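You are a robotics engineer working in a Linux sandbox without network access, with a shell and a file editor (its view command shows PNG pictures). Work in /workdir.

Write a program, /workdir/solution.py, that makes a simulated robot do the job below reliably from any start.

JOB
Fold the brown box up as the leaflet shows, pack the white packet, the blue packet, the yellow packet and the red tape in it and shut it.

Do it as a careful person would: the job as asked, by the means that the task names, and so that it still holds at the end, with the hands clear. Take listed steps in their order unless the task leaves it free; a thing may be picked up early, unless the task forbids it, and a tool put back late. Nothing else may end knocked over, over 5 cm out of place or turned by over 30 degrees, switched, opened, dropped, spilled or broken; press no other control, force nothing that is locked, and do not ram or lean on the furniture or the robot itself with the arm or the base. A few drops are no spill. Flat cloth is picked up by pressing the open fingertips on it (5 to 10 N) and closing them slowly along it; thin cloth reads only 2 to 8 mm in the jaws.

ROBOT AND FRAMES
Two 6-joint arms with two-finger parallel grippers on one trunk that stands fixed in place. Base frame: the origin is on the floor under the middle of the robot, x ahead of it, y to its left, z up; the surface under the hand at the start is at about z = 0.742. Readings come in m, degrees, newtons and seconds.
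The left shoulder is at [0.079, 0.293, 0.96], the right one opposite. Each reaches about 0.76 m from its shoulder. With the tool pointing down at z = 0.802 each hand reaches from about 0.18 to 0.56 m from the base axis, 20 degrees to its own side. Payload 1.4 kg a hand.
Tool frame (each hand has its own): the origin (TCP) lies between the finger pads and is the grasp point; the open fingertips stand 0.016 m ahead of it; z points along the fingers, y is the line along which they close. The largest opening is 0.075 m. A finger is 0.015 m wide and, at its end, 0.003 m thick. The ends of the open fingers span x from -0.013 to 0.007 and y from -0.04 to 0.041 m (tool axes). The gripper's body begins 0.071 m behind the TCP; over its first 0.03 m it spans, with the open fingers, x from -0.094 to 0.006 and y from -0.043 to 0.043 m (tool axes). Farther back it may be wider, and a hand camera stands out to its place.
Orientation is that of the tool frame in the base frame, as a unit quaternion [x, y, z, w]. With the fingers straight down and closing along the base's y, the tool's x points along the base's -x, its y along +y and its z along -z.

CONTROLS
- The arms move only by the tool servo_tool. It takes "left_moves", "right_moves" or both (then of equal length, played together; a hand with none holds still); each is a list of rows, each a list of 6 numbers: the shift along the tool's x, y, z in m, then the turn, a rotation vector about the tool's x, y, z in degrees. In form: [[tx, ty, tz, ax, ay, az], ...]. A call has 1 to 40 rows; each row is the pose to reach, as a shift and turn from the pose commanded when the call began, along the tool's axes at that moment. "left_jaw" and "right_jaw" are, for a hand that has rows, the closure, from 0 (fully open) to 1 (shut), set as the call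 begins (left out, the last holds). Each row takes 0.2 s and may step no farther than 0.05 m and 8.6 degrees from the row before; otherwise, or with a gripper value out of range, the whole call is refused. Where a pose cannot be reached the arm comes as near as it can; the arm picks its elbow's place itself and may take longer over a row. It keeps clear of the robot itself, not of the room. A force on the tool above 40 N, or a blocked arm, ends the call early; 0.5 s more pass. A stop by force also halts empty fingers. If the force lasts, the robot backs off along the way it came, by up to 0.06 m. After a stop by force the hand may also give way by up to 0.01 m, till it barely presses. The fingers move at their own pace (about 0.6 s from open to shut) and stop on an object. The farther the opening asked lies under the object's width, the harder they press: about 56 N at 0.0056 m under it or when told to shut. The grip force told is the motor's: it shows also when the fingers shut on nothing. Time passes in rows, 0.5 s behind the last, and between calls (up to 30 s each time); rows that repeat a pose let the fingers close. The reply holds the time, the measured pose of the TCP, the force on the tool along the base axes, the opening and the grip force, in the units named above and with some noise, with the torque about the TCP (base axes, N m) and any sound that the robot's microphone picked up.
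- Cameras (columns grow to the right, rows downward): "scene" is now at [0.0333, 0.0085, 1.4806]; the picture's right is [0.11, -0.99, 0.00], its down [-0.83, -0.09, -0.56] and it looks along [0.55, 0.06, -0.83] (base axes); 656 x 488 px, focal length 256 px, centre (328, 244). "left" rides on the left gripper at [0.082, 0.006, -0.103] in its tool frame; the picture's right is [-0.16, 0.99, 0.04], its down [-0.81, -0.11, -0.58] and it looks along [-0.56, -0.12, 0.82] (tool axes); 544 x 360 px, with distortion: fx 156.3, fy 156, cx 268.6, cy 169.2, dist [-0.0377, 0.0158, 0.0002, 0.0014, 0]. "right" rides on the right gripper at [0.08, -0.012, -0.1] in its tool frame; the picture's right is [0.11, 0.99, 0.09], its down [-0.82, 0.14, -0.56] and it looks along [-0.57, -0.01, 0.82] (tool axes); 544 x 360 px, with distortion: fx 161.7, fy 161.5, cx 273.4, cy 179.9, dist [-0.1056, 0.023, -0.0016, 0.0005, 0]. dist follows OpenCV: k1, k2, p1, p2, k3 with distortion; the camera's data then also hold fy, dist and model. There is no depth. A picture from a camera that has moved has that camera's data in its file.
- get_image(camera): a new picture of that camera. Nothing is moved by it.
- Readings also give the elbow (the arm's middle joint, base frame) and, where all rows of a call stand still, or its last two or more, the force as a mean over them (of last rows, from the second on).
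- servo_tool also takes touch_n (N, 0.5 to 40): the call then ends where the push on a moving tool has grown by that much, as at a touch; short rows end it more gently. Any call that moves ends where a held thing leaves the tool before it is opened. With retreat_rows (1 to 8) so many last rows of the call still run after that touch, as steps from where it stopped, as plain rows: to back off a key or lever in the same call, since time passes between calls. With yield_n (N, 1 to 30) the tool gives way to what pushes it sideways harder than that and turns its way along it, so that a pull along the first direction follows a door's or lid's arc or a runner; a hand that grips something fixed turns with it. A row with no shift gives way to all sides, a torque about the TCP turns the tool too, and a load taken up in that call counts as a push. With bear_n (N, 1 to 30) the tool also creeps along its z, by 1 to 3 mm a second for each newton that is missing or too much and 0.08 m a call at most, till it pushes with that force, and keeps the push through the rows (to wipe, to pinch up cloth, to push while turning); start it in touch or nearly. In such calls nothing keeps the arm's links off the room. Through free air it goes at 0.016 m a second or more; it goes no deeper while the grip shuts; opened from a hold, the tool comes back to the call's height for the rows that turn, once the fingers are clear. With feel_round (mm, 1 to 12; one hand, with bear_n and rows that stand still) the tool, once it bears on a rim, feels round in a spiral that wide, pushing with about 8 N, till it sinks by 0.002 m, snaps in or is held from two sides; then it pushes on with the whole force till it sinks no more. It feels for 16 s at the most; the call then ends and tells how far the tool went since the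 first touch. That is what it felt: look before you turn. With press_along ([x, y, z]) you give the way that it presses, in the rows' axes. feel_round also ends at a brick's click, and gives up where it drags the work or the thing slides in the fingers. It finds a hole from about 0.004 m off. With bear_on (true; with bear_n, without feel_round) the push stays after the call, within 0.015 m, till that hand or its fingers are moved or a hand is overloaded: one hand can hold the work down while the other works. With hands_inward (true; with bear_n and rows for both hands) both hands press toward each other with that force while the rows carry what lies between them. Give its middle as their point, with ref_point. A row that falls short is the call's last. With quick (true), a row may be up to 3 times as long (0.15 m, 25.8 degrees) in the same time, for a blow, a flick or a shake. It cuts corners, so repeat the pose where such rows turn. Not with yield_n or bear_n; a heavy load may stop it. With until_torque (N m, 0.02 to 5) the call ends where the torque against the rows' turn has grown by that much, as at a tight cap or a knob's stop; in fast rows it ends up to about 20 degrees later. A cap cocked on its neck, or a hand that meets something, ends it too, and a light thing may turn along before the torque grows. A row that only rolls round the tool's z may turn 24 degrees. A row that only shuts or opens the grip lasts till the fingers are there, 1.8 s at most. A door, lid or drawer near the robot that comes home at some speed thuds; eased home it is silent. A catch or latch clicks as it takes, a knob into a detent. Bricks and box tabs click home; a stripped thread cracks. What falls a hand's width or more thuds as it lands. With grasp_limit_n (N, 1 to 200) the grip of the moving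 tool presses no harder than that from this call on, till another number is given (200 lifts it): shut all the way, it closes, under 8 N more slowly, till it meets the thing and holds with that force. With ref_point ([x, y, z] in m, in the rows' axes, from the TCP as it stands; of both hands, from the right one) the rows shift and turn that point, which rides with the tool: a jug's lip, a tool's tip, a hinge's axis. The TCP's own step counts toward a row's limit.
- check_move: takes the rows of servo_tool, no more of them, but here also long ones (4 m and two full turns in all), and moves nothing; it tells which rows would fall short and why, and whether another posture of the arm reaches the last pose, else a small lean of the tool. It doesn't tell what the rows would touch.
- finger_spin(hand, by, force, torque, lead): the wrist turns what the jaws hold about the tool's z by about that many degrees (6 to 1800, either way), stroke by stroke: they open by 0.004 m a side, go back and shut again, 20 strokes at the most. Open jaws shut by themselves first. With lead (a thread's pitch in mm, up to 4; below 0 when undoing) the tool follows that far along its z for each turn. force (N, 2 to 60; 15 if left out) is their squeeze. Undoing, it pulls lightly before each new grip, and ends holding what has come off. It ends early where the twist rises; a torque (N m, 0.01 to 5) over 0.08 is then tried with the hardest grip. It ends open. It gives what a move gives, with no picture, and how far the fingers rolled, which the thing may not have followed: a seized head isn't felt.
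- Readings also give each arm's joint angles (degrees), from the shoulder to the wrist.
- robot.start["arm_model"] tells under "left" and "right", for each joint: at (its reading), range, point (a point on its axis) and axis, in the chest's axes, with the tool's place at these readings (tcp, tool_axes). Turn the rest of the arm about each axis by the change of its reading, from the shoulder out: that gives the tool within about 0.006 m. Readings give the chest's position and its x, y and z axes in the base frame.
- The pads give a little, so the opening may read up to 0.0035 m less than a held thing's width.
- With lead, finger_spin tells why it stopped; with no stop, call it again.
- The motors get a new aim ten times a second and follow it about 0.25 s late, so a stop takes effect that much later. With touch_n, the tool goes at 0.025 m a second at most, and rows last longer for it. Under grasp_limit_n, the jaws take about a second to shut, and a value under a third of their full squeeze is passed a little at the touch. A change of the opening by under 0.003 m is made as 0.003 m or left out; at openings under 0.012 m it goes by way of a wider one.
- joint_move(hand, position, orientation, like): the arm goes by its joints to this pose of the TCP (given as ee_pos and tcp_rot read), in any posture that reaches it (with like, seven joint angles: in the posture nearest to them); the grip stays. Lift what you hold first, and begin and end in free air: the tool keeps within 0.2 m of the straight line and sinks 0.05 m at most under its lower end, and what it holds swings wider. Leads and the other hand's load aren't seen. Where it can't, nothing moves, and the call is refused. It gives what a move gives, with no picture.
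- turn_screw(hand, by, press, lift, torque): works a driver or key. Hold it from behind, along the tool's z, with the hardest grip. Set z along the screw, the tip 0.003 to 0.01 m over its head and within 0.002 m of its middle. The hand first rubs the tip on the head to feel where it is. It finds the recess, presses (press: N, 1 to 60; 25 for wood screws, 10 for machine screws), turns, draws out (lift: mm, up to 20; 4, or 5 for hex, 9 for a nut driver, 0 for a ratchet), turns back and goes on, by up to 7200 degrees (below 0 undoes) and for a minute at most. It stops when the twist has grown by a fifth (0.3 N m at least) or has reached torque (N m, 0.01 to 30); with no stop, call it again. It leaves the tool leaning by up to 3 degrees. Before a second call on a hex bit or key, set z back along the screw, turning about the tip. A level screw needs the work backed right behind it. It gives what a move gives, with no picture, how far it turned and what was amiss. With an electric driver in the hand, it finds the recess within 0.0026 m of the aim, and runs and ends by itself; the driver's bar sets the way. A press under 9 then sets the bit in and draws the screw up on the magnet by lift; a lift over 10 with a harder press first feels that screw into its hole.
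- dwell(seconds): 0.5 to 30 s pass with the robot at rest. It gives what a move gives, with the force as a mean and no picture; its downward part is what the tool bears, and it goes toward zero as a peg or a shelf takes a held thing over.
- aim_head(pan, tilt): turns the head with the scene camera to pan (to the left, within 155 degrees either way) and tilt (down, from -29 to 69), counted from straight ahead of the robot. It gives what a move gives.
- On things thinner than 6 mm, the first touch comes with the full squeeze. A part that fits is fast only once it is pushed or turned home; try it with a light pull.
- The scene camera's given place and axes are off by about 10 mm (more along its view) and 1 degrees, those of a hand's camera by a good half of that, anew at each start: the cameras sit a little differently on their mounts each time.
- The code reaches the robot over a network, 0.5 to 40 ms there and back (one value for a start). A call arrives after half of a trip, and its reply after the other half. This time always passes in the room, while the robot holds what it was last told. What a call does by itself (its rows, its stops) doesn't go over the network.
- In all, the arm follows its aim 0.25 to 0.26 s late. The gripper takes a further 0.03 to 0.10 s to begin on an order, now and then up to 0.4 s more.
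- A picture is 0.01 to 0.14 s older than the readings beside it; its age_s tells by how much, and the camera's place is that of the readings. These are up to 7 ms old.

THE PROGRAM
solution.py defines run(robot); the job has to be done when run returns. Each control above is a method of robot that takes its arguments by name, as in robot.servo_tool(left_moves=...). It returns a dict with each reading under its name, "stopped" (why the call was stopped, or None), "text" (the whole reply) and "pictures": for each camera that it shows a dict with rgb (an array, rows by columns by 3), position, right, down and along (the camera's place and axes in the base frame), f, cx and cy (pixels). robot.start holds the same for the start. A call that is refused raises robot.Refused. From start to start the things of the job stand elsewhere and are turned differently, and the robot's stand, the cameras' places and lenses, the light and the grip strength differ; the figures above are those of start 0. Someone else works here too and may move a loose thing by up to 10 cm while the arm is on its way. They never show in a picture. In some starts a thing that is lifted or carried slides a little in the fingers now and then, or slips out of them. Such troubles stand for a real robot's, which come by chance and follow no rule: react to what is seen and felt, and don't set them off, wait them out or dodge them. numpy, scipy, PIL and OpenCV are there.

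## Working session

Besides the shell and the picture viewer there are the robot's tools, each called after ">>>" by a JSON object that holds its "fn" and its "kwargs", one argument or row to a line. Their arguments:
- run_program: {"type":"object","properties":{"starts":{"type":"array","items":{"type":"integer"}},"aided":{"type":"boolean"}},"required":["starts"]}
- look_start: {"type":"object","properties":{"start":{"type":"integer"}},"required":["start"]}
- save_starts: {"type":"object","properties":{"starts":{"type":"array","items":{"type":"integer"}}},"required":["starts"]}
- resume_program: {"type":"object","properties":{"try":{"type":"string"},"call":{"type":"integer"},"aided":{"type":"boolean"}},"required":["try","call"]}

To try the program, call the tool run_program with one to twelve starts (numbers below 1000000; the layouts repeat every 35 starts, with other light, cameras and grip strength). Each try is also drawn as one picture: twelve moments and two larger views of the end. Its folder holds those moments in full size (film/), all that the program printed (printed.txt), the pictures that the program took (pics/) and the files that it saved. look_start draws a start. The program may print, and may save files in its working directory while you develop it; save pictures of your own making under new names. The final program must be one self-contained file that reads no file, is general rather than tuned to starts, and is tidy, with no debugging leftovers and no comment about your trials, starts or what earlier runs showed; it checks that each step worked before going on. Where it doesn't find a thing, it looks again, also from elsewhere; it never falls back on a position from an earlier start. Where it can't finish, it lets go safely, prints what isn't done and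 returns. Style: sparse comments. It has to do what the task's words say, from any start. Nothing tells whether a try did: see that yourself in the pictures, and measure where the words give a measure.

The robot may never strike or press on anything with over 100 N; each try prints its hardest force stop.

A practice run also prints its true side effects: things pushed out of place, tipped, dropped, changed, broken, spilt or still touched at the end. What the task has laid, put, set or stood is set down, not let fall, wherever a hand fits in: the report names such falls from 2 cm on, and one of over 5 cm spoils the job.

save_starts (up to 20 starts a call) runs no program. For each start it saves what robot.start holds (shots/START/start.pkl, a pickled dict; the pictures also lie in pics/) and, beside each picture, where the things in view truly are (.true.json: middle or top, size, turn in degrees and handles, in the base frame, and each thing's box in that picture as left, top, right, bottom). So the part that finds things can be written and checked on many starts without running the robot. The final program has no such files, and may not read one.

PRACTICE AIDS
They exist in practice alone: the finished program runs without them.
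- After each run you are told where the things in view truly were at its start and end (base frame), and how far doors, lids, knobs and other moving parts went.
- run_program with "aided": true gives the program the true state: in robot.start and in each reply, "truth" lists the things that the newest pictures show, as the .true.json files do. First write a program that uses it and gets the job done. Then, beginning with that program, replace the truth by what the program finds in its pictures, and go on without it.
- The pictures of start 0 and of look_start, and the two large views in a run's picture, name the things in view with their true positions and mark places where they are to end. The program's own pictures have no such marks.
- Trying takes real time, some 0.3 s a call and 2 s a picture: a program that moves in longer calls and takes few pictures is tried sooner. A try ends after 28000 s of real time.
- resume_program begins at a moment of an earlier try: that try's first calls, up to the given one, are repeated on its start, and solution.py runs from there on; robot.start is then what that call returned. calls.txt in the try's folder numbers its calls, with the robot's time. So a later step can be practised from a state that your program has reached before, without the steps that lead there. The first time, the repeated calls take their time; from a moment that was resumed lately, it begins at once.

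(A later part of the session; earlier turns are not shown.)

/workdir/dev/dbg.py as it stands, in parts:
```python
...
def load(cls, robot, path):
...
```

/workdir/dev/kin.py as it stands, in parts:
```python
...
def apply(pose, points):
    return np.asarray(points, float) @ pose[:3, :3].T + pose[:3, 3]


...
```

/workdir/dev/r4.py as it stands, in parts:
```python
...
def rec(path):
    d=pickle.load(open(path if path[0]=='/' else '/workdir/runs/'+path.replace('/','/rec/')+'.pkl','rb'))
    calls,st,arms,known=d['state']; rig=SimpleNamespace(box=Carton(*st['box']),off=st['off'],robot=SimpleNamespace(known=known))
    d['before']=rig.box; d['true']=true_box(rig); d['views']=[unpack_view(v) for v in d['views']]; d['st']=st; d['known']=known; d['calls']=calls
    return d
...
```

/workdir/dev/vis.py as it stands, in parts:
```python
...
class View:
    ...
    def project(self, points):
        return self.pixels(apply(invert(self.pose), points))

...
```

```bash
cd /workdir/dev; cat r4.py e1.py e2.py e3.py eall.sh mall.sh dbg.py; (OMP_NUM_THREADS=1 nohup bash mall.sh > /tmp/mall.out 2>&1 &)
```

```text
from dbg import *
import sys,glob
def rec(path):
    d=pickle.load(open(path if path[0]=='/' else '/workdir/runs/'+path.replace('/','/rec/')+'.pkl','rb'))
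    calls,st,arms,known=d['state']; rig=SimpleNamespace(box=Carton(*st['box']),off=st['off'],robot=SimpleNamespace(known=known))
    d['before']=rig.box; d['true']=true_box(rig); d['views']=[unpack_view(v) for v in d['views']]; d['st']=st; d['known']=known; d['calls']=calls
    return d
if __name__=='__main__':
    rows=[]
    for a in sys.argv[1:]:
        d=rec(a); row=[]
        for v in d['views'][:2]:
            im=v.rgb.astype(np.uint8)
            if not v.arm:
                c=v.project(apply(d['true'].pose,[0,.08,0])).astype(int); im=cv2.resize(im[c[1]-66:c[1]+54,c[0]-110:c[0]+110],None,fx=3,fy=3,interpolation=cv2.INTER_CUBIC)
            row.append(im)
        rows.append(np.hstack(row))
    cv2.imwrite('/workdir/view/a.png',np.vstack(rows)[...,::-1])
from r4 import *
import cProfile
def true_clean(d):
    b=d['true']; return Carton(b.pose,{n:b.angles[n] for n in PANELS})
def runs(run,only=None,peek=False):
    T={}
    for f in sorted(glob.glob(f'/workdir/runs/{run}/rec/*.pkl'),key=lambda f:int(f.split('/')[-1][:-4])):
        d=rec(f); tb=true_clean(d); table=d['st']['table']; c=int(f.split('/')[-1][:-4])
        for v in d['views']:
            if v.arm not in T: T[v.arm]=tints([v],tb,table)
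        if d['kind']!='box' or only and c not in only: continue
        b=d['before']; exp=Carton(b.pose,{**{n:b.angles[n] for n in PANELS},**d['expected']})
        names=[n for n in PANELS if n in d['expected'] or 'ear' in n and PANELS[n].parent in d['expected'] and d['expected'][PANELS[n].parent]>80]
        if d['views'][0].arm is None: names=NAMES[1:]
        views=d['views'] if peek else d['views'][:[v.arm for v in d['views']].index(None)+1]
        t0=time.process_time(); fit=Fit([Evidence(v,table,T[v.arm]) for v in views],exp).run(names); dt=time.process_time()-t0
        age={pname({'name':k}):v for k,v in d['age'].items()}
        sh,fo=fit.agreement()
        yield dict(run=run,c=c,dt=dt,pose=six(invert(tb.pose)@fit.box.pose)[[0,1,5]],ang={n:(fit.box.angles[n],tb.angles[n],c-age.get(n,-999),fit.leads.get(n),fit.doubts.get(n)) for n in NAMES[1:]},names=names,agree=fo.sum()/sh.sum(),shown=sh.sum(),odd=fit.odd,doubt=[fit.doubts[k] for k in('x','y','yaw')]),fit,d
if __name__=='__main__':
    for run in sys.argv[1:]: pickle.dump([r for r,_,_ in runs(run)],open(f'/tmp/e1_{run}.pkl','wb'))
from dbg import *
import glob,sys
R=[r for f in sorted(glob.glob('/tmp/e1_*.pkl')) for r in pickle.load(open(f,'rb'))]
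P=np.abs([r['pose'] for r in R]); print(len(R),'cpu %.1f'%np.mean([r['dt'] for r in R]),'pose 50/95/max',*np.percentile(P,[50,95,100],axis=0),'agree',np.percentile([r['agree']*100 for r in R],[0,5,50]))
for g in ('side','ear','wing','flap','front wall','back wall','lid'):
    e=np.array([r['ang'][n][0]-r['ang'][n][1] for r in R for n in r['names'] if g in n and r['ang'][n][2]<9])
    if len(e): print(' ',g,len(e),'bias %.1f'%np.median(e),np.percentile(np.abs(e),[50,90,100]),end=';')
print(); k=0
for r in R:
    A=dict(r['ang']); t,i=A.pop('wall top'),A['inner wall']; A['inner wall']=(t[0]+i[0],t[1]+i[1],max(t[2],i[2]),*i[3:])
    bad=[f"{SHORT[n]} {a:.0f}/{b:.0f} a{age}"+(f" L{l:.0f}" if l else '')+(f" d{dd:.1f}" if dd else '') for n,(a,b,age,l,dd) in A.items() if abs(a-b)>float(sys.argv[1])]
    if bad or np.abs(r['pose']*[1,1,1.8]).max()>3:
        k+=1
        if k<=int(sys.argv[2]): print(r['run'][-3:],r['c'],r['pose'],'%.2f'%r['agree'],*bad)
print(k,'bad')
from e1 import *
rows=[]
for a in sys.argv[1:]:
    run,c=a.split('/'); r,fit,d=next(runs(run if '_' in run else '100_start'+run,[int(c)])); row=[]
    for e in fit.evidence[-2:]:
        v=e.view; z,o=1,np.zeros(2); im=v.rgb.astype(np.uint8)
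        if not v.arm:
            o=np.clip(v.project(apply(d['true'].pose,[0,.08,.03])).astype(int)-[110,66],0,[436,368]); z=3; im=cv2.resize(im[o[1]:o[1]+120,o[0]:o[0]+220],None,fx=3,fy=3,interpolation=cv2.INTER_CUBIC)
        im=im.copy()
        for b,col in ((true_clean(d),(0,255,0)),(fit.box,(0,0,255))):
            p,n,w=e.edges(b)
            for q in (p[w>0]-o+.5)*z-.5: cv2.circle(im,tuple(map(int,q.round())),1,col,-1)
        row.append(im)
    rows.append(np.hstack(row if len(row)>1 else [np.zeros((360,544,3),np.uint8)]+row))
cv2.imwrite('/workdir/view/a.png',np.vstack(rows)[...,::-1])
cd /workdir/dev; export OMP_NUM_THREADS=1; rm -f /tmp/e1_*; ls ../runs | grep -E "^(${1:-100})_" | xargs -n1 -P2 python3 e1.py; python3 e2.py ${2:-7} ${3:-25}
cd /workdir/dev; export OMP_NUM_THREADS=1; (echo ${@:-$(seq 0 34)} | xargs -n1 -P2 timeout 300 python3 mock.py > /tmp/m0.txt 2>&1); sort -n /tmp/m0.txt | cut -c1-200
from job import *
import pickle, os, re, time
np.set_printoptions(precision=1, suppress=True, linewidth=220)
SHORT={'right side':'Rs','left side':'Ls','right front ear':'RFe','left front ear':'LFe','right back ear':'RBe','left back ear':'LBe','front wall':'fw','wall top':'top','inner wall':'in','back wall':'bw','lid':'lid','right wing':'Rw','left wing':'Lw','flap':'flap'}
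def pname(t): return t['name'][10:].replace('lid ','')
class Spy:
    fine=False
    def __init__(self, robot, calls=0):
        self.r, self.calls, self.start, self.Refused, self.truth = robot, calls, robot.start, robot.Refused, robot.start.get('truth')
        self.known={t['name']:t for t in self.truth or []}; self.age={}
    def __getattr__(self, name):
        def call(**k):
            self.calls += 1
            reply = getattr(self.r, name)(**k)
            self.truth = reply.get('truth'); self.reply={k:v for k,v in reply.items() if k!='pictures'}; self.time=reply.get('time_s',0)
            self.known.update({t['name']:t for t in self.truth or []}); self.age.update({t['name']:self.calls for t in self.truth or []})
            extra = [l[:150] for l in reply['text'].split('\n') if not re.match(r'(left|right)(_| joints)|time_s|chest|head|taken|stops so far|stopped in', l)]
            if extra or reply['stopped']: log('  #', self.calls, name, (reply['stopped'] or '')[:120], extra)
            return reply
        return call
    def moved(self,*a): pass
    def state(self):
        out = []
        for t in self.truth or []:
            if t['name'] == 'brown box': out.insert(0, "box%.0f,%.0f/%.0f"%(*np.array(t['centre'][:2])*1000,t['yaw'])+('/T%.0f'%t['tilt'] if t['tilt']>1 else ''))
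            elif pname(t) in SHORT and 'now' in t: out.append(f"{SHORT[pname(t)]}={t['now']:.{int(Spy.fine and pname(t) in STANDING)}f}")
            elif t['name'] in SIZES: out.append(t['name'][0].upper()+"=%.0f,%.0f,%.0f/%.0f"%(*np.array(t['centre'])*1000,t['yaw'])+('/T%.0f'%t['tilt'] if t.get('tilt',0)>2 else ''))
        return ' '.join(out[:1] + sorted(o for o in out[1:]))
def state_of(rig):
    d={k: v for k, v in rig.__dict__.items() if k not in ('arms','left','right','robot','views')}
    d['box']=(rig.box.pose,rig.box.angles); d['things']={n:(t.pose,t.size) for n,t in rig.things.items()}
    return rig.robot.calls,d,[dict(a.__dict__) for a in rig.arms],rig.robot.known
def save(rig, name=None):
    os.makedirs('st',exist_ok=True); pickle.dump(state_of(rig), open(f'st/{name or rig.robot.calls}.pkl', 'wb'))
def load(cls, robot, path):
    calls, d, arms, known = pickle.load(open('/workdir/runs/' + path.replace('/','/st/') + '.pkl', 'rb'))
    rig = cls.__new__(cls); rig.__dict__.update(d); rig.arms = []
    if robot: rig.robot = Spy(robot, calls); rig.robot.known={**known,**rig.robot.known}
    for a in arms:
        arm = Arm.__new__(Arm); arm.__dict__.update(a); rig.arms.append(arm)
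    rig.left, rig.right = rig.arms
    rig.box=Carton(*rig.box); rig.things={n:Thing(n,*v) for n,v in rig.things.items()}
    return rig
LAST=set()
def tell(rig, what, *arms):
    global LAST
    B = invert(rig.box.pose); f=lambda v:','.join(f'{x:.0f}' for x in v)
    now=[w for w in rig.robot.state().replace('=-0','=0').split()]
    new=[w for w in now if w not in LAST and not (w.endswith('=0') and not any(l.startswith(w[:-1]) for l in LAST))]
    LAST={l for l in LAST if '=' in l and not any(l.split('=')[0]==w.split('=')[0] for w in now)}|set(now)
    log(f'  {rig.robot.calls} {what}:', *[f"{a.name[0]} {f(apply(B, a.pose[:3,3])*1000)} e{f(B[:3,:3]@(a.pose-a.goal)[:3,3]*1000)} F{f(B[:3,:3]@a.force)}"+(f" o{a.opening*1000:.1f}" if a.opening>.0005 else '') for a in arms], '|', *new)
def true_box(rig):
    angles=dict(rig.box.angles); pose=rig.box.pose
    for t in rig.robot.known.values():
        if pname(t) in angles and 'now' in t: angles[pname(t)]=t['now']
        if t['name']=='brown box': pose=rig.off@frame([*t['centre'][:2],pose[2,3]],turn(UP*t['yaw']))
    return Carton(pose,angles)
def true_thing(rig,name,like=None):
    t=rig.robot.known[name]; P=rig.off@frame([*t['centre'][:2],rig.table[2,3]],turn(UP*t['yaw']))
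    if like is not None:
        P=min((P@frame(axes=turn(UP*a)) for a in (range(360) if 'tape' in name else (0,180))),key=lambda p:gap(p,like)[1]); P[2,3]=like[2,3]
    return Thing(name,P)
def describe(w):
    return w.arm.name[0]+str(tuple(round(float(x)) for x in (*getattr(w,'dbg',()),*(getattr(w,k) for k in ('along','flip','lean','tilt') if hasattr(w,k))))).replace(' ','')+'%.1f'%w.ease
class Dev(Job):
    quiet=(); snaps=()
    def snap(self,*cams):
        os.makedirs('my',exist_ok=True)
        for c in cams or ('scene','left','right'):
            im=np.asarray(self.robot.get_image(camera=c)['pictures'][c]['rgb'])[...,::-1]; cv2.imwrite(f'my/{self.robot.calls%1000:03d}_{c}.png',im)
    def say(self,w,way):
        if w in self.snaps: self.snap(*self.snaps[w].split())
        if w in self.quiet: return
        if isinstance(way,Arm): return tell(self,w,way)
        a=way.arm; f=apply(invert(true_box(self).pose@invert(self.box.pose)@way.hinge if self.robot.truth else way.hinge)@a.pose,[[0,a.opening/2,0],[0,-a.opening/2,0]])[:,1:]*1000
        tell(self,w+" "+','.join('%.0f'%x for x in f[np.argsort(f[:,0])].ravel()),a)
    def planned(self,move,args,ways):
        WHYS.clear()
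        if self.robot.calls: save(self)
        log(f'{self.robot.calls} {move.__name__}',*[a if isinstance(a,(str,int,float)) else getattr(a,'__name__','') for a in args],*map(describe,ways if isinstance(ways,tuple) else [ways]),*([six(args[0][-1])[[0,1,5]]] if move.__name__=='drag' else []))
def pack_view(v): return dict(rgb=cv2.imencode('.png',v.rgb.astype(np.uint8))[1],focal=v.focal,centre=v.centre,dist=v.dist,given=v.given,pose=v.pose,arm=v.arm and v.arm.name,angles=v.angles,hidden=np.packbits(v.hidden))
def unpack_view(d):
    v=View.__new__(View); v.__dict__.update(d); v.rgb=(v.rgb if v.rgb.ndim==3 else cv2.imdecode(v.rgb,1)).astype(np.float32); v.hidden=np.unpackbits(v.hidden).reshape(v.rgb.shape[:2]); return v
```

```bash
cd /workdir/dev; cat rig.py fold.py
```

```text
from track import *

# ---------------------------------------------------------------- robot

SEEN_FINGER = np.array([[3, 0, 0], [-4, 0, 0], [3, 3, 0], [-4, 3, 0], [8, 0, -70], [8, 34, -70], [-35, 0, -70], [-35, 28, -70], [5, 5, -90], [-60, 0, -90]]) * MM
SEEN_PALM = corners((-94, 8), (-48, 48), (-85, -125)) * MM
PLATE = corners((-0.06, 0.125), (-0.405, 0.405), [0.893])


class Rig:
    def __init__(self, robot):
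        self.robot = robot
        start = robot.start
        self.arms = [Arm(name, start["arm_model"][name], start["chest position"]) for name in ("left", "right")]
        self.left, self.right = self.arms
        self.head, self.clicks = np.eye(4), 0
        self.note(start)
        for arm in self.arms:
            arm.aim = arm.goal = arm.read
            arm.bracket = invert(arm.read) @ View(start["pictures"][arm.name]).given

    def note(self, reply):
        for arm in self.arms:
            axes = Rotation.from_quat(reply[arm.name + "_tcp_rot"]).as_matrix()
            arm.read = frame(reply[arm.name + "_ee_pos"], axes) @ TIP
            arm.opening, arm.force = reply[arm.name + "_opening"], np.array(reply[arm.name + "_wrist_force"])
        self.clicks += sum(line.count("click") for line in reply["text"].splitlines() if line.startswith("heard"))
        return reply

    def dwell(self, seconds):
        self.note(self.robot.dwell(seconds=seconds))

    def shape(self, arm, pose, opening):
        angles = arm.solve(pose)[0]
        return Shape(arm, angles, opening, arm.base(angles))

    def look(self, arm=None):
        name = arm.name if arm else "scene"
        view = View(self.robot.get_image(camera=name)["pictures"][name])
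        if arm:
            angles = arm.inverse(view.given @ invert(arm.bracket))[0]
            view.arm, view.angles = arm, angles + arm.sag(angles) - SAG * arm.torques(angles, arm.push)
        view.pose = view.placed(self.head)
        view.hide(apply(invert(view.pose), PLATE))
        for other in self.arms:
            if other is arm:
                finger = SEEN_FINGER + EY * arm.opening / 2
                for body in (SEEN_PALM, finger, finger * [1, -1, 1]):
                    view.hide(apply(invert(arm.bracket @ arm.mount), body))
            else:
                for body in self.shape(other, other.pose, other.opening).bodies():
                    view.hide(apply(invert(view.pose), body))
        return view

    def jump(self, arm, pose):
        tcp = arm.forward(arm.motors(pose)[0]) @ invert(TIP)
        self.note(self.robot.joint_move(hand=arm.name, position=tcp[:3, 3].tolist(),
                                        orientation=Rotation.from_matrix(tcp[:3, :3]).as_quat().tolist()))
        arm.aim, arm.goal = tcp @ TIP, pose

    def send(self, rows, jaws=None, **options):
        """Plays rows of motor-side poses."""
        count = max(len(r) for r in rows.values())
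        rows = {arm: r + [r[-1]] * (count - len(r)) for arm, r in rows.items()}
        for first in range(0, count, 40):
            call = dict(options)
            for arm, poses in rows.items():
                steps = [TIP @ invert(arm.aim) @ pose @ invert(TIP) for pose in poses[first:first + 40]]
                call[arm.name + "_moves"] = [[*map(float, s[:3, 3]), *map(float, turn_vector(s[:3, :3]))] for s in steps]
                if jaws and arm in jaws:
                    call[arm.name + "_jaw"] = float(np.clip(1 - jaws[arm] / 0.075, 0, 1))
            reply = self.note(self.robot.servo_tool(**call))
            short = reply["stopped"] or "out of reach" in reply["text"]
            for arm, poses in rows.items():
                arm.aim = poses[first:first + 40][-1]
            for arm in self.arms if reply["stopped"] else rows if short else ():
                arm.aim, arm.goal, arm.push = arm.read, arm.pose, np.zeros(6)
            self.robot.moved(self, {a: p[first:first + 40] for a, p in rows.items()}, reply)  #D
            if short:
                break
        return reply

    def move(self, paths, speed=0.08, jaws=None, wait=0, **options):
        """Moves the fingertips in straight lines. A path's entry is a pose, or a pose with the force to push with."""
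        paths = {arm: [(arm.goal, arm.push)] + [w if isinstance(w, tuple) else (w, np.zeros(6))
                                                for w in (p if isinstance(p, list) else [p])] for arm, p in paths.items()}
        rows, last = {arm: [] for arm in paths}, {arm: arm.motors(arm.goal)[0] for arm in paths}
        for k in range(1, max(map(len, paths.values()))):
            legs = {arm: (*p[min(k - 1, len(p) - 1)], *p[min(k, len(p) - 1)]) for arm, p in paths.items()}
            count = int(1 + max(max(gap(a, b)[0] / (0.2 * speed), gap(a, b)[1] / 7 + np.linalg.norm(f - g) / 4)
                                for a, f, b, g in legs.values()))
            for arm, (a, f, b, g) in legs.items():
                for share in np.arange(1, count + 1) / count:
                    arm.goal, arm.push = blend(a, b, share), f + share * (g - f)
                    angles, give = arm.motors(arm.goal, arm.push)
                    arm.lead, last[arm] = np.clip(arm.lead + 2 * (angles - last[arm]), -FRICTION, FRICTION), angles
                    rows[arm].append(arm.forward(angles + give + arm.lead))
        return self.send({arm: r + r[-1:] * wait for arm, r in rows.items()}, jaws, **options)

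    def swing(self, arm, pose, route=(), opening=None):
        """Moves by the joints, through the postures of a route."""
        stops = [arm.inverse(arm.aim)[0], *(angles - arm.offsets for angles in route), arm.motors(pose)[0]]
        arm.goal, arm.push, arm.lead = pose, np.zeros(6), np.clip(stops[-1] - stops[-2], -FRICTION, FRICTION)
        stops[-1], rows = stops[-1] + arm.lead, []
        for a, b in zip(stops, stops[1:]):
            for count in range(1, 200):
                poses = [arm.forward(angles) for angles in np.linspace(a, b, count + 1)]
                if all(np.all(np.less(gap(p, q), (0.035, 8))) for p, q in zip(poses, poses[1:])):
                    break
            rows += poses[1:] + poses[-1:]
        return self.send({arm: rows}, None if opening is None else {arm: opening})

    def settle(self, arm, pose, within=0.001, tries=3):
        for _ in range(tries):
            miss = pose[:3, 3] - arm.pose[:3, 3]
            if np.linalg.norm(miss) < within:
                break
            self.move({arm: frame(miss) @ arm.goal}, wait=1)

    def parked(self, arm):
        side = 1 if arm is self.left else -1
        return frame([0.2, 0.52 * side, 1.0], turn(UP * 55 * side) @ DOWN)
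from watch import *

# ---------------------------------------------------------------- folding

SIDES = ("left side", "right side")
FRONT = family("front wall") | {"left front ear", "right front ear"}
STANDING = {"front wall": 90, "wall top": 90, "inner wall": 90}
CREASED = {"front wall": 10, "wall top": 51, "inner wall": 8}
NUDGED = {"left front ear": 125, "right front ear": 125}
# The inner fingertip's way (mm out from the front crease and up), the hand's tilt, the inner wall's bend, and newtons in and down.
ROLL = ((-27, 66, -44, 60, 3, 1), (-30, 61, -35, 70, 2, 3), (-32, 56, -24, 82, 2, 5), (-32.5, 50, -17, 94, 1, 7), (-32.5, 42, -10, 110, 1, 7),
        (-32.5, 33, 0, 125, 1, 6), (-32.5, 23, 0, 136, 0, 5), (-32.5, 13, 0, 145, 0, 4))
SPRING = 0.6  # the share of its bend that a crease keeps


class Folder(Watcher):
    """Each move is a generator: it plans up to its yield, raising NoWay if it can't, and acts after it."""

    def stroke(self, name, held):
        """Bends a panel on, to the held angle at most: one fingertip pins the card behind the crease, the other takes the panel along."""
        _, length, angle = self.box.crease(name)
        pin = (-min(length + 7, 67 - length * cosd(angle)), CARD / 2)
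        held = min(held, 50 - 2.5 * pin[0], 115 if name in SIDES else 180)
        depth = CARD / 2 - np.dot([sind(held), -cosd(held)], pin)
        low, share, press = (-3.5 - min(self.whim, 0.5) * 1.5, 0.08, 31) if angle < 9 else (0, 0, 25)
        touched, nudged = (STANDING, NUDGED) if name in STANDING else ({name, PANELS[name].parent}, {})

        def end(way):
            if held < 90 + way.tilt:
                return way.tilt, length * cosd(held - way.tilt) - pin[0] * cosd(way.tilt)
            width = max(depth / sind(180 - held + way.tilt), -pin[0] - 24)
            return np.degrees(np.arcsin(depth / width)) + held - 180, width

        def path(way):
            start = way.at(pin, low, 75, press, share)
            bends = ((length * cosd(angle) - pin[0] - 2, angle + 1.2 * way.tilt), (end(way)[1], held))[:1 + (angle > 20)]
            return [start.backed(0.025 + length * sind(angle) * MM), start, way.at(pin, 0, 75).backed(0.075)] + \
                [way.at(pin, way.tilt, width, press).but(box=self.box.bent({name: self.box.angles[name] + bend - angle, **nudged}))
                 for width, bend in bends]

        places = (0, -15, 15, -30, 30) if "wing" in name else (0, -22, 22, -36, 36, -50, 50)
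        ways = self.straddles(name, places, (0, -12, 12, -22, 22, -30, 30), (30, 26, 22))
        if low:  # The outer finger must not catch on the table's edge in place of the card's.
            ways = [way for way in ways if abs(self.on_table(apply(way.hinge, np.r_[way.along, length, 0] * MM)) - 0.004) > 0.012]
            for way in ways:
                way.cost += (abs(way.lean) > 15) / 2
        way = first(self.ranked(ways, path, {"floor", *touched}), "the " + name)
        yield way

        def tilt_to(tilts, closer, **options):
            width = arm.opening / MM
            self.go(arm, *(way.at(pin, tilt, max(width - closer / 2, narrowest), press, -0.01, 0.003 * tilt) for tilt in tilts),
                    jaws={arm: max(width - closer, narrowest) * MM}, **options); self.say('tilt', way)
            return narrowest + 1.5 < arm.opening / MM < width - 1.5

        arm, (last, narrowest) = way.arm, end(way)
        self.park(self.other(arm))
        self.land(arm, *way.path[:2]); self.say('press', way)
        width = length * cosd(angle) - pin[0]
        jaws = {arm: (width - 11) * MM}
        self.go(arm, way.at(pin, low, width, press, share, drag=-low), jaws=jaws, grasp_limit_n=16 if low else 11, wait=6); self.say('squeeze', way)
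        if low:  # A flat panel is lifted by friction alone, and its edge creeps off the pad unless that is done quickly.
            self.go(arm, *(way.at(pin, tilt, min(width, arm.opening / MM), min(press, 39 - tilt / 2), drag=-low * (tilt < 20)) for tilt in [low] * 5 + [*np.linspace(3.5, way.tilt, 6)]),
                    jaws=jaws, grasp_limit_n=22); self.say('break', way)
            press = 24
        else:
            tilt_to(np.linspace(3, way.tilt, 8), 14, grasp_limit_n=11)
        for _ in range(6 * (angle > 20)):
            if not tilt_to([way.tilt] * 2, 11, grasp_limit_n=11 if arm.opening > -pin[0] * MM else 15):
                break
        width = arm.opening / MM
        tilt = last if width < narrowest + 3 else way.tilt
        self.go(arm, way.at(pin, tilt, width, press, 0.3 * (tilt < way.tilt), 0.1), jaws=None, wait=32); self.say('held', way)
        for share, force in ((0.15, 12), (0.5, 6), (0.75, 0)):
            self.go(arm, way.at(np.add(pin, (0, 3 * (not force))), tilt * (1 - share), width + share * (75 - width), force), grasp_limit_n=200)
        self.go(arm, way.path[2])
        self.watch(arm, {name: self.box.angles[name] + min(20, SPRING * held - angle)})

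    def lay_over(self, name, held):
        """Pinches a raised side's edge and presses it over."""
        def pinch(way, bend, opening=0, load=1):
            tilt = np.clip(bend - 90, 0, way.tilt)
            tip = np.array([[cosd(bend), cosd(tilt)], [sind(bend), sind(tilt)]]) @ [length - 10 - 4 * abs(sind(way.lean)), -opening / 2]
            press = load * np.interp(bend, (70, 90, 130, 150), (0, 9, 17, 22))
            return way.at(tip, tilt, opening, press).but(box=self.box.bent({name: bend}))

        def path(way):
            start, end = pinch(way, angle, 32, 0), pinch(way, 95, 26, 0)
            return [start.backed(0.04), start, pinch(way, angle, 0, 0), pinch(way, 120), pinch(way, held), end, end.backed(0.04)]

        _, length, angle = self.box.crease(name)
        ways = self.straddles(name, (0, -25, 25, -50, 50), (0, -12, 12, -22, 22, -30, 30), (28, 22, 16))
        way = first(self.ranked(ways, path, family(name)), "the " + name)
        yield way

        arm = way.arm
        self.park(self.other(arm))
        self.travel(arm, way.path[0])
        self.go(arm, way.path[1])
        self.settle(arm, arm.goal)
        self.go(arm, Stance(arm.goal), grasp_limit_n=38, wait=6); self.say('pinch', way)
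        for bends in np.split(np.linspace(angle, held, 21), 3):
            radius = np.hypot(*apply(invert(way.hinge), arm.pose[:3, 3])[1:]) / MM
            if arm.opening < 0.0015 or radius > length + 2:
                raise Setback(f"the {name} slips from the fingers")
            self.go(arm, *(pinch(way, bend) for bend in bends), grasp_limit_n=38 if bends[0] < 80 else 25); self.say('over', way)
        self.dwell(7); self.say('held', way)
        self.go(arm, *(pinch(way, 95 + (held - 95) * load, 0, load) for load in np.linspace(0.9, 0, 10)), jaws=None); self.say('back', way)
        self.go(arm, way.path[-2], grasp_limit_n=200, wait=3)
        self.go(arm, way.path[-1])
        self.watch(arm, {name: SPRING * held})

    def fold_ear(self, name, held):
        """Pushes an ear round its crease while the other hand holds the box down."""
        hinge, _, angle = self.box.crease(name)
        point = (-3 * np.sign(hinge[2, 0]), 46)

        def push(way, bend, force=0.0):
            return way.against(self.box.bent({name: bend}), name, point, force)

        def path(way):
            stances = [push(way, bend) for bend in np.linspace(angle - 15, held, 6)]
            return [stances[0].shifted(0.045 * UP).but(box=None), *stances, push(way, 0.45 * held).shifted(0.045 * UP)]

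        ways = self.pokes(hinge[:3, 3])
        for way in ways:
            way.cost += max(0, 1 + 2 * way.axes[:, 0] @ hinge[:3, 1]) + ((way.arm is self.left) != ("front" in name))
        spots = list(product((0, -35, 35), (255, 200, 125) if "front" in name else (-122, -175, -60)))
        way, pin = first(self.pinned(self.ranked(ways, path, {name}), spots, 12), "the " + name)
        yield way, pin

        arm = way.arm
        self.park(arm)
        self.land(pin.arm, pin.path[0], pin.path[-1])
        self.travel(arm, way.path[0])
        self.go(arm, way.path[1]); self.say('start', arm)
        self.go(arm, *[push(way, bend, bend / 120) for bend in np.linspace(angle - 15, held, 24)[1:]])
        self.dwell(7); self.say('held', arm)
        self.go(arm, *[push(way, bend) for bend in np.linspace(held, 0.45 * held, 10)[1:]], way.path[-1])
        self.leave(pin.arm, pin.path[0])
        self.park(pin.arm)
< truncated lines 264-286 >
...s("front wall", (0, -25, 25, -50), (0, -12, 12, -24), (-36, -42))
        way, pin = first(self.pinned(self.ranked(ways, path, STANDING), list(product((0, 35), (10, -20, 35))), 18), "the inner wall")
        yield way, pin

        arm = way.arm
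        self.park(pin.arm)
        self.travel(arm, way.path[0])
        self.land(pin.arm, pin.path[0], pin.path[-1])
        self.go(arm, way.path[1])
        self.settle(arm, arm.goal); self.say('under', way)
        self.go(arm, way.path[2].but(push=-3 * way.hinge[:3, 1]), speed=0.02, wait=1); self.say('under', way)
        self.go(arm, *way.path[2:-2], speed=0.04)
        self.dwell(7); self.say('held', way)
        self.go(arm, *way.path[-2:])
        self.leave(pin.arm, pin.path[0])
        self.park(pin.arm)
        self.watch(arm, {"front wall": 42})

    def crease_top(self):
        """Clamps the wall's top flat with the inner wall and tilts both, so that the first of its two creases gives first."""
        def clamp(way, bend, load=0.0):
            wall, bend = np.interp(bend, (-50, 0, 42), (86, 36, 2)), max(bend, 0)
            box = self.box.bent({"front wall": wall, "wall top": 0.85 * bend, "inner wall": 0.15 * bend, **NUDGED})
            tip = turn(wall * UP)[:2, :2] @ [np.interp(bend, (40, 100), (46, 49)), CARD / 2]
            press = np.interp(bend, (50, 80), (25, 20)) * load
            return way.at(tip, wall + bend - 90, np.interp(bend, (0, 40, 100), (3, 6, 3)), press, 0.2, 0.4 * load).but(box=box)

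        def loose(way, box, angle, height):
            crease = apply(invert(way.hinge) @ box.frames["wall top"], PANELS["wall top"].hinge[:3, 3])[1:] / MM
            return way.at(crease + turn(angle * UP)[:2, :2] @ [height, 18], angle - 90, 30).but(box=box)

        def path(way):
            start, end = loose(way, self.box, slope, -5), loose(way, self.box.bent(CREASED), 72, 8)
            return [start.backed(0.08), start, *(clamp(way, bend, bend > 0) for bend in (36 - slope, 0, 42, 80, 88 + way.tilt)), end, end.backed(0.07)]

        slope = self.box.angles["front wall"] + self.box.crease("inner wall")[2] / 2
        ways = self.straddles("front wall", (0, -12, 12, -26, 26, -42, 42), (0, -10, 10, -20, 20, -28, 28), (5,))
        way = first(self.ranked(ways, path, STANDING), "the inner wall")
        yield way

        arm = way.arm
        self.park(self.other(arm))
        self.travel(arm, way.path[0])
        self.go(arm, way.path[1])
        self.settle(arm, arm.goal); self.say('around', way)
        self.go(arm, way.path[2], jaws={arm: 0}, grasp_limit_n=200, wait=3); self.say('clamp', way)
        self.go(arm, *(clamp(way, bend, np.clip(bend / 14, 0, 1)) for bend in np.linspace(36 - slope, 42, 16)), jaws=None, wait=6); self.say('flat', way)
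        if (arm.pose - arm.goal)[2, 3] > 0.01:
            raise Setback("the front wall doesn't go down")
        self.go(arm, *(clamp(way, bend, 1) for bend in np.linspace(34, 88 + way.tilt, 18)), jaws=None); self.say('bend', way)
        self.dwell(8); self.say('held', way)
        self.go(arm, *(clamp(way, 70 + (18 + way.tilt) * load, load) for load in np.linspace(0.85, 0.2, 6)), jaws=None); self.say('back', way)
        self.go(arm, clamp(way, 75).but(opening=0.02), wait=3)
        self.go(arm, *way.path[-2:])
        self.watch(arm, CREASED)

    def roll_front(self):
        """One finger stands the front wall up and backs it, the other turns the inner wall down."""
        def path(way):
            start = self.behind(way, wall, 40, 75).shifted(0.008 * way.hinge[:3, 1])
            stances = [self.behind(way, bend, 40, 75) for bend in np.linspace(wall, 86, 7)]
            stances += [self.behind(way, 86, 40, opening) for opening in (69, 63, 57, 51, 45)]
            for *tip, tilt, bend, drag, press in ROLL:
                box = self.box.bent({"front wall": 90, "wall top": min(0.8 * bend, 90), "inner wall": max(0.2 * bend, bend - 90)})
                stances.append(way.at(tip, tilt, 38, press, drag=drag).but(box=box))
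            return [start.shifted(0.06 * way.hinge[:3, 1] + 0.06 * UP), start, *stances, stances[-1].backed(0.07)]

        wall = self.box.angles["front wall"]
        ways = self.straddles("front wall", (0, -25, 25, -45), (0, -12, 12, -24), (-46,), [self.left])
        way, pin = first(self.pinned(self.ranked(ways, path, FRONT | {"floor"}), list(product((0, 35), (0, 20))), 22), "the front wall")
        yield way, pin

        arm, self.clicks = way.arm, 0
        self.park(pin.arm)
        self.travel(arm, way.path[0])
        self.land(pin.arm, pin.path[0], pin.path[-1])
        self.go(arm, way.path[1], grasp_limit_n=200)
        for stance in way.path[2:14]:
            self.insist(arm, stance, 11, "the front wall"); self.say('lift', way)
        for stance in way.path[14:-1]:
            self.go(arm, stance, speed=0.03, wait=2); self.say('roll', way)
            if (arm.pose - arm.goal)[2, 3] > 0.02:
                raise Setback("the inner wall jams")
        self.insist(arm, stance, 13, "the inner wall"); self.say('more', way)
        self.squeeze_front(way)
        self.leave(pin.arm, pin.path[0])
        self.park(arm)
        self.watch(pin.arm, STANDING)

    def squeeze_front(self, way):
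        """Presses the walls' feet together, then rubs the inner wall down so that its tabs enter their slots."""
        def around(height, opening=0, press=0):
            return way.at((-8.5, height), 0, 10, press, 0.5).but(opening=opening * MM)

        arm = way.arm
        self.go(arm, around(12), grasp_limit_n=200, wait=5); self.say('squeezed', way)
        for limit in (12, 9, 7, 5):
            self.go(arm, around(8, 0, 8), grasp_limit_n=limit, wait=5); self.say('eased', way)
        self.go(arm, around(6), jaws=None)
        self.go(arm, around(6, 30), grasp_limit_n=200, wait=3); self.say('open', way)
        self.lift_off(arm, around(6, 30).backed(0.07))

    def mend_front(self):
        """Squeezes the standing front walls once more."""
        def path(way):
            return [way.at((-20, 12), 0, 32).backed(distance) for distance in (0.07, 0)]

        way = first(self.ranked(self.straddles("front wall", (0, -25, 25), (0, -12, 12, -24, 24)), path, FRONT | {"floor"}), "the front wall")
        yield way

        self.park(self.other(way.arm))
        self.travel(way.arm, way.path[0])
        self.go(way.arm, way.path[1])
        self.squeeze_front(way)
        self.watch(way.arm, STANDING)

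    def lock_front(self, along):
        """Presses the tabs home, with the fingertips' edge across the wall's top."""
        def path(way):
            stance = Stance(frame(apply(self.box.pose, np.array([along, -92, 55]) * MM), way.axes), 0, -28 * UP)
            return [stance.shifted(0.035 * UP), stance]

        ways = [way for arm in self.arms for way in self.squared(arm, (-5, -15, -25), spins=(90, -90))]
        way = first(self.ranked(ways, path, FRONT), "the front wall's top")
        yield way

        self.park(self.other(way.arm))
        self.land(way.arm, *way.path); self.say('ridge', way.arm)
        self.go(way.arm, way.path[1].but(push=-31 * UP), wait=20); self.say('ridge', way.arm)
        self.leave(way.arm, way.path[0])
        self.watch(way.arm, STANDING)

    def raise_back(self):
        """Draws the back wall up by the taut lid, so that its crease gives first, and then pushes both over."""
        def bent(total):
            lid = max(total - 90, min(total / 4, 10))
            return self.box.bent({"back wall": total - lid, "lid": lid, "flap": np.interp(total, (30, 80), (70, 50))})

        def pull(way):
            def grip(bend, force=0.0):
                box = self.box.bent({"back wall": bend, "lid": 0, "flap": self.box.angles["flap"] + 4})
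                return way.around(box, "flap", 18).but(push=box.frames["lid"][:3, :3] @ [0, force, force / 4])

            start, end = way.around(self.box, "flap", 18, 24), grip(way.tilt)
            return [start.backed(0.04), start, way.around(self.box, "flap", 18),
                    *(grip(bend, 4) for bend in np.linspace(self.box.angles["back wall"], way.tilt, 7)[1:]),
                    end, end.but(opening=0.03), end.but(opening=0.03).backed(0.04)]

        def push(way, total):
            reach = np.interp(total, (10, 25, 50, 80), (170, 165, 160, 70))
            return way.against(bent(total), "lid", (way.along, reach), palm=True).but(box=bent(total + 6))

        def shove(way):
            start = push(way, 12).shifted(0.02 * self.box.pose[:3, 1])
            return [start.backed(0.05), start] + [push(way, total) for total in (12, 25, 50, 80, 100, 120)] + [push(way, 50).backed(0.05)]

        pulls = self.straddles("flap", (0, 30, -30), (0, -15, 15, -30, 30), (60, 50, 42), [self.right])
        puller = first(self.ranked(pulls, pull, family("lid")), "the flap")
        shoves = [way for along in (0, 40) for way in self.squared(self.right, (-40, -34), along=along)]
        pusher = first(self.ranked(shoves, shove, family("back wall")), "the lid")
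        pin = first(self.pins(puller, list(product((0, 35), (-45, -25, -60))), 16, puller.path[3:-3:2] + pusher.path[-3:-1]), "the box's floor")
        yield puller, pusher, pin

        arm = self.right
        self.park(pin.arm)
        self.travel(arm, puller.path[0])
        self.land(pin.arm, pin.path[0], pin.path[-1])
        self.go(arm, puller.path[1])
        self.go(arm, puller.path[2], wait=3); self.say('pinch', arm)
        self.go(arm, *puller.path[3:-3], speed=0.05)
        self.dwell(7); self.say('drawn', arm)
        for stance in puller.path[-3:]:
            self.go(arm, stance, wait=1)
        self.box = bent(25)
        self.travel(arm, pusher.path[0])
        self.go(arm, *pusher.path[1:3], speed=0.04); self.say('under', arm)
        self.go(arm, *[push(pusher, total) for total in range(15, 121, 5)])
        self.dwell(7); self.say('held', arm)
        self.go(arm, *[push(pusher, total) for total in range(115, 45, -5)], pusher.path[-1])
        self.box = self.box.bent({"back wall": 42, "lid": 13})
        self.leave(pin.arm, pin.path[0])
        self.park(arm)
        self.watch(pin.arm, {"back wall": 42, "lid": 13})

    def shut(self):
        """One hand pushes the lid over; the other is first a stop before the box, then tucks the flap in."""
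        def bent(total, flap=55):
            wall = np.interp(total, (0, 64, 125), (0, 45, 90))
            return self.box.bent({"back wall": wall, "lid": total - wall, "flap": flap})

        def push(way, total, force=0.0):
            reach = np.interp(total, (50, 80, 150), (160, 66, 60)) if total < 150 else 52 / sind(total - 90)
            stance = way.against(bent(total), "lid", (way.along, reach), force, True, 0.075 if total < 153 else 0.066)
            return stance if total < 140 else stance.but(push=-force * UP)

        def tuck(way, total, flap):
            box, upward = bent(total, flap), way.axes[:, 1] * np.sign(way.axes[2, 1])
            return Stance(frame(apply(box.frames["flap"], [way.along * MM, 0.361, -0.0015]) + upward * 0.0375, way.axes), 0.075, box=box)

        def pushes(way):
            return [push(way, start).backed(0.05), *(push(way, total, 2) for total in (start, 80, 110, 140, 167)),
                    push(way, 180, 12), push(way, 180).backed(0.05)]

        def stops(way):
            stance = way.at(apply(self.box.pose, [way.along * MM, -0.102, -0.002]), 8)
            return [stance.backed(0.07).but(box=bent(140)), stance.but(box=bent(140))]

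        def tucks(way):
            return [tuck(way, 152, 50).backed(0.045), tuck(way, 154, 55), tuck(way, 159, 92), tuck(way, 167.5, 101)]

        start = 40 if self.box.angles["back wall"] + self.box.angles["lid"] < 92 else 80
        touched = set(SIZES) | family("back wall")
        lid, stop, flap = first(((lid, stop, flap) for along in (0, 25)
                                 for lid in self.ranked(self.squared(self.right, (-36,), (0, 8, -8), along=along), pushes, touched)
                                 for flap in islice(self.ranked(self.squared(self.left, (25, 32, 40), (0, 10, -10), along=along), tucks, touched | FRONT, lid.path[4:6]), 1)
                                 for stop in self.ranked(self.squared(self.left, (35, 42, 28), along=along), stops, touched | FRONT | {"floor"}, lid.path[4:5])),
                                "the lid")
        yield lid, stop, flap

        def both(upper, lower, angle, press=0.0):
            force = np.clip(self.left.push + 0.8 * self.left.lack(), -np.r_[5, 5, 2, 0, 0, 0], np.r_[5, 5, 1, 0, 0, 0])
            upper, lower = push(lid, upper, press), tuck(flap, lower, angle)
            paths = {self.right: [(upper.pose, upper.push - force * [1, 1, 0, 0, 0, 0])], self.left: [(lower.pose, force)]}
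            stopped = self.move(paths, speed=0.03, wait=1)["stopped"]; self.say('both', self.left)
            return not stopped and gap(self.left.pose, lower.pose)[0] < 0.011

        self.park(self.right)
        self.land(self.left, *stop.path)
        self.travel(self.right, lid.path[0])
        self.go(self.right, *[push(lid, total, np.interp(total, (78, 135), (0, 2))) for total in np.linspace(start, 140, 20)], speed=0.06); self.say('round', self.right)
        self.leave(self.left, stop.path[0])
        self.watch(self.left, {"back wall": 87, "lid": 42})
        self.go(self.right, *[push(lid, total, 3) for total in (140, 146, 152)], speed=0.04)
        self.go(self.right, push(lid, 156, 3), speed=0.04, wait=2); self.say('lid', self.right)
        self.watch(self.left, {"back wall": 90, "lid": 63})
        rest = self.box.angles["flap"]
        self.travel(self.left, tuck(flap, 152, rest - 6).backed(0.045))
        self.go(self.left, tuck(flap, 152, rest - 6), tuck(flap, 154, rest))
        steps = [(154, 159, angle) for angle in (*np.arange(rest + 3, 92, 6), 92, 92)] + [(total - 3, total, 92) for total in (162, 165, 167.5)]
        tucked = all(both(*step) for step in steps + [(165, 167.5, angle) for angle in range(95, 108, 3)] + [(169, 168, 107, 5)])
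        away = Stance(self.left.pose, 0.075).shifted(0.006 * UP - 0.01 * self.box.pose[:3, 1])
        self.go(self.left, away, away.backed(0.05), speed=0.04); self.say('away', self.left)
        if tucked:
            self.go(self.right, *[push(lid, total, 5) for total in (174, 177, 180)], push(lid, 180, 12), speed=0.03, wait=10); self.say('press', self.right)
            self.go(self.right, push(lid, 180), push(lid, 180).shifted(0.004 * (UP + self.box.pose[:3, 1])), lid.path[-1], speed=0.02)
            self.box = bent(180, 87)
        else:
            self.park(self.left)
            self.go(self.right, *[push(lid, total) for total in range(155, 75, -10)], push(lid, 80).backed(0.05))
            self.box = self.box.bent({"back wall": 54, "lid": 44, "flap": 60})
        self.park(self.right)
        self.watch(self.left, {name: self.box.angles[name] for name in ("back wall", "lid", "flap")})
```

```bash
cd /workdir/dev; export OMP_NUM_THREADS=1; cat > i1.py <<'E'
from r4 import *
out={}
for f in sorted(glob.glob('/workdir/runs/*/rec/*.pkl')):
    d=pickle.load(open(f,'rb'))
    if isinstance(d,dict) and d.get('kind')=='thing': out.setdefault(f.split('/')[-3],[]).append((int(f.split('/')[-1][:-4]),d['expected'][0]))
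for k,v in out.items(): print(k,sorted(v))
E
python3 i1.py; ls ../shots | wc -l; ls ../shots/3 ../shots/3/pics; python3 -c "
import json;d=json.load(open('/workdir/shots/3/pics/000_scene.true.json'));
d=d if isinstance(d,list) else d.get('things',d)
for t in d:
    if 'box' not in t['name']: print(t)"
```

```text
082_start8 [(334, 'w'), (348, 'w'), (352, 'b'), (365, 'b')]
085_start8 [(201, 'b'), (214, 'b')]
090_start8 [(205, 'b'), (217, 'b')]
099_start39 [(700, 'w'), (711, 'w'), (717, 'b'), (730, 'b'), (735, 'y'), (748, 'y'), (751, 'r'), (763, 'r')]
100_start150 [(711, 'r'), (724, 'r'), (727, 'w'), (740, 'w'), (743, 'b'), (755, 'b'), (758, 'y'), (769, 'y')]
100_start152 [(695, 'r'), (707, 'r'), (710, 'w'), (723, 'w'), (726, 'b'), (737, 'b'), (740, 'y'), (750, 'y')]
100_start154 [(628, 'r'), (639, 'r'), (642, 'w'), (654, 'w'), (657, 'b'), (668, 'b'), (672, 'y'), (684, 'y')]
100_start161 [(749, 'r'), (760, 'r'), (763, 'w'), (773, 'w'), (776, 'b'), (789, 'b'), (792, 'y'), (804, 'y')]
100_start169 [(212, 'b'), (225, 'b')]
40
../shots/3:
pics
start.pkl

../shots/3/pics:
000_left.json
000_left.png
000_left.true.json
000_right.json
000_right.png
000_right.true.json
000_scene.json
000_scene.png
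000_scene.true.json
{'name': 'white packet', 'centre': [0.376, 0.218, 0.751], 'size': [0.058, 0.046, 0.022], 'yaw': -180.0, 'tilt': 0, 'foot_top_z': [0.74, 0.762], 'box': [205, 246, 226, 271]}
{'name': 'blue packet', 'centre': [0.542, 0.135, 0.751], 'size': [0.058, 0.042, 0.021], 'yaw': 23.0, 'tilt': 0, 'foot_top_z': [0.74, 0.761], 'box': [231, 190, 254, 214]}
{'name': 'yellow packet', 'centre': [0.396, 0.14, 0.75], 'size': [0.055, 0.036, 0.02], 'yaw': -135.0, 'tilt': 0, 'foot_top_z': [0.74, 0.76], 'box': [232, 235, 257, 258]}
{'name': 'red tape', 'centre': [0.661, 0.154, 0.75], 'size': [0.054, 0.054, 0.019], 'yaw': 43.0, 'tilt': 0, 'foot_top_z': [0.74, 0.759], 'box': [224, 162, 243, 180]}
{'name': 'polishing case', 'centre': [0.212, 0.519, 0.777], 'size': [0.36, 0.208, 0.074], 'yaw': -85.0, 'tilt': 0, 'foot_top_z': [0.74, 0.814], 'box': [0, 283, 170, 419]}
{'name': 'white polish bar', 'centre': [0.388, 0.516, 0.752], 'size': [0.024, 0.07, 0.024], 'yaw': -83.0, 'tilt': 0, 'foot_top_z': [0.74, 0.764], 'box': [90, 260, 106, 290]}
{'name': 'brown polish bar', 'centre': [0.403, 0.465, 0.752], 'size': [0.024, 0.07, 0.024], 'yaw': -88.0, 'tilt': 0, 'foot_top_z': [0.74, 0.764], 'box': [111, 252, 127, 281]}
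{'name': 'oil bottle', 'centre': [0.438, 0.39, 0.778], 'size': [0.03, 0.03, 0.076], 'yaw': -39.0, 'tilt': 0, 'foot_top_z': [0.74, 0.816], 'box': [132, 235, 157, 256]}
{'name': 'green polish bar', 'centre': [0.415, 0.577, 0.752], 'size': [0.024, 0.07, 0.024], 'yaw': -74.0, 'tilt': 0, 'foot_top_z': [0.74, 0.764], 'box': [65, 255, 85, 284]}
{'name': 'large buffing wheel', 'centre': [0.244, 0.276, 0.747], 'size': [0.054, 0.054, 0.014], 'yaw': -90.0, 'tilt': 0, 'foot_top_z': [0.74, 0.754], 'box': [182, 300, 206, 324]}
{'name': 'small buffing wheel', 'centre': [0.36, 0.302, 0.747], 'size': [0.034, 0.034, 0.014], 'yaw': -87.0, 'tilt': 0, 'foot_top_z': [0.74, 0.754], 'box': [176, 263, 192, 277]}
```

```bash
cd /workdir/dev; export OMP_NUM_THREADS=1; cat > i2.py <<'E'
from r4 import *
rows=[]
for a in sys.argv[1:]:
    d=rec(a if '_' in a else '100_start'+a); row=[]
    for v in d['views'][:2]:
        im=v.rgb.astype(np.uint8)
        if not v.arm:
            c=v.project(apply(d['st']['table'],[.25,.25,0])).astype(int); im=cv2.resize(im[c[1]-90:c[1]+90,c[0]-130:c[0]+130],None,fx=2,fy=2,interpolation=cv2.INTER_CUBIC)
        row.append(im)
    rows.append(np.hstack(row))
cv2.imwrite('/workdir/view/a.png',np.vstack(rows)[...,::-1])
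E
python3 i2.py 150/711 152/723 154/657 161/804
```

```text
(no output)
```

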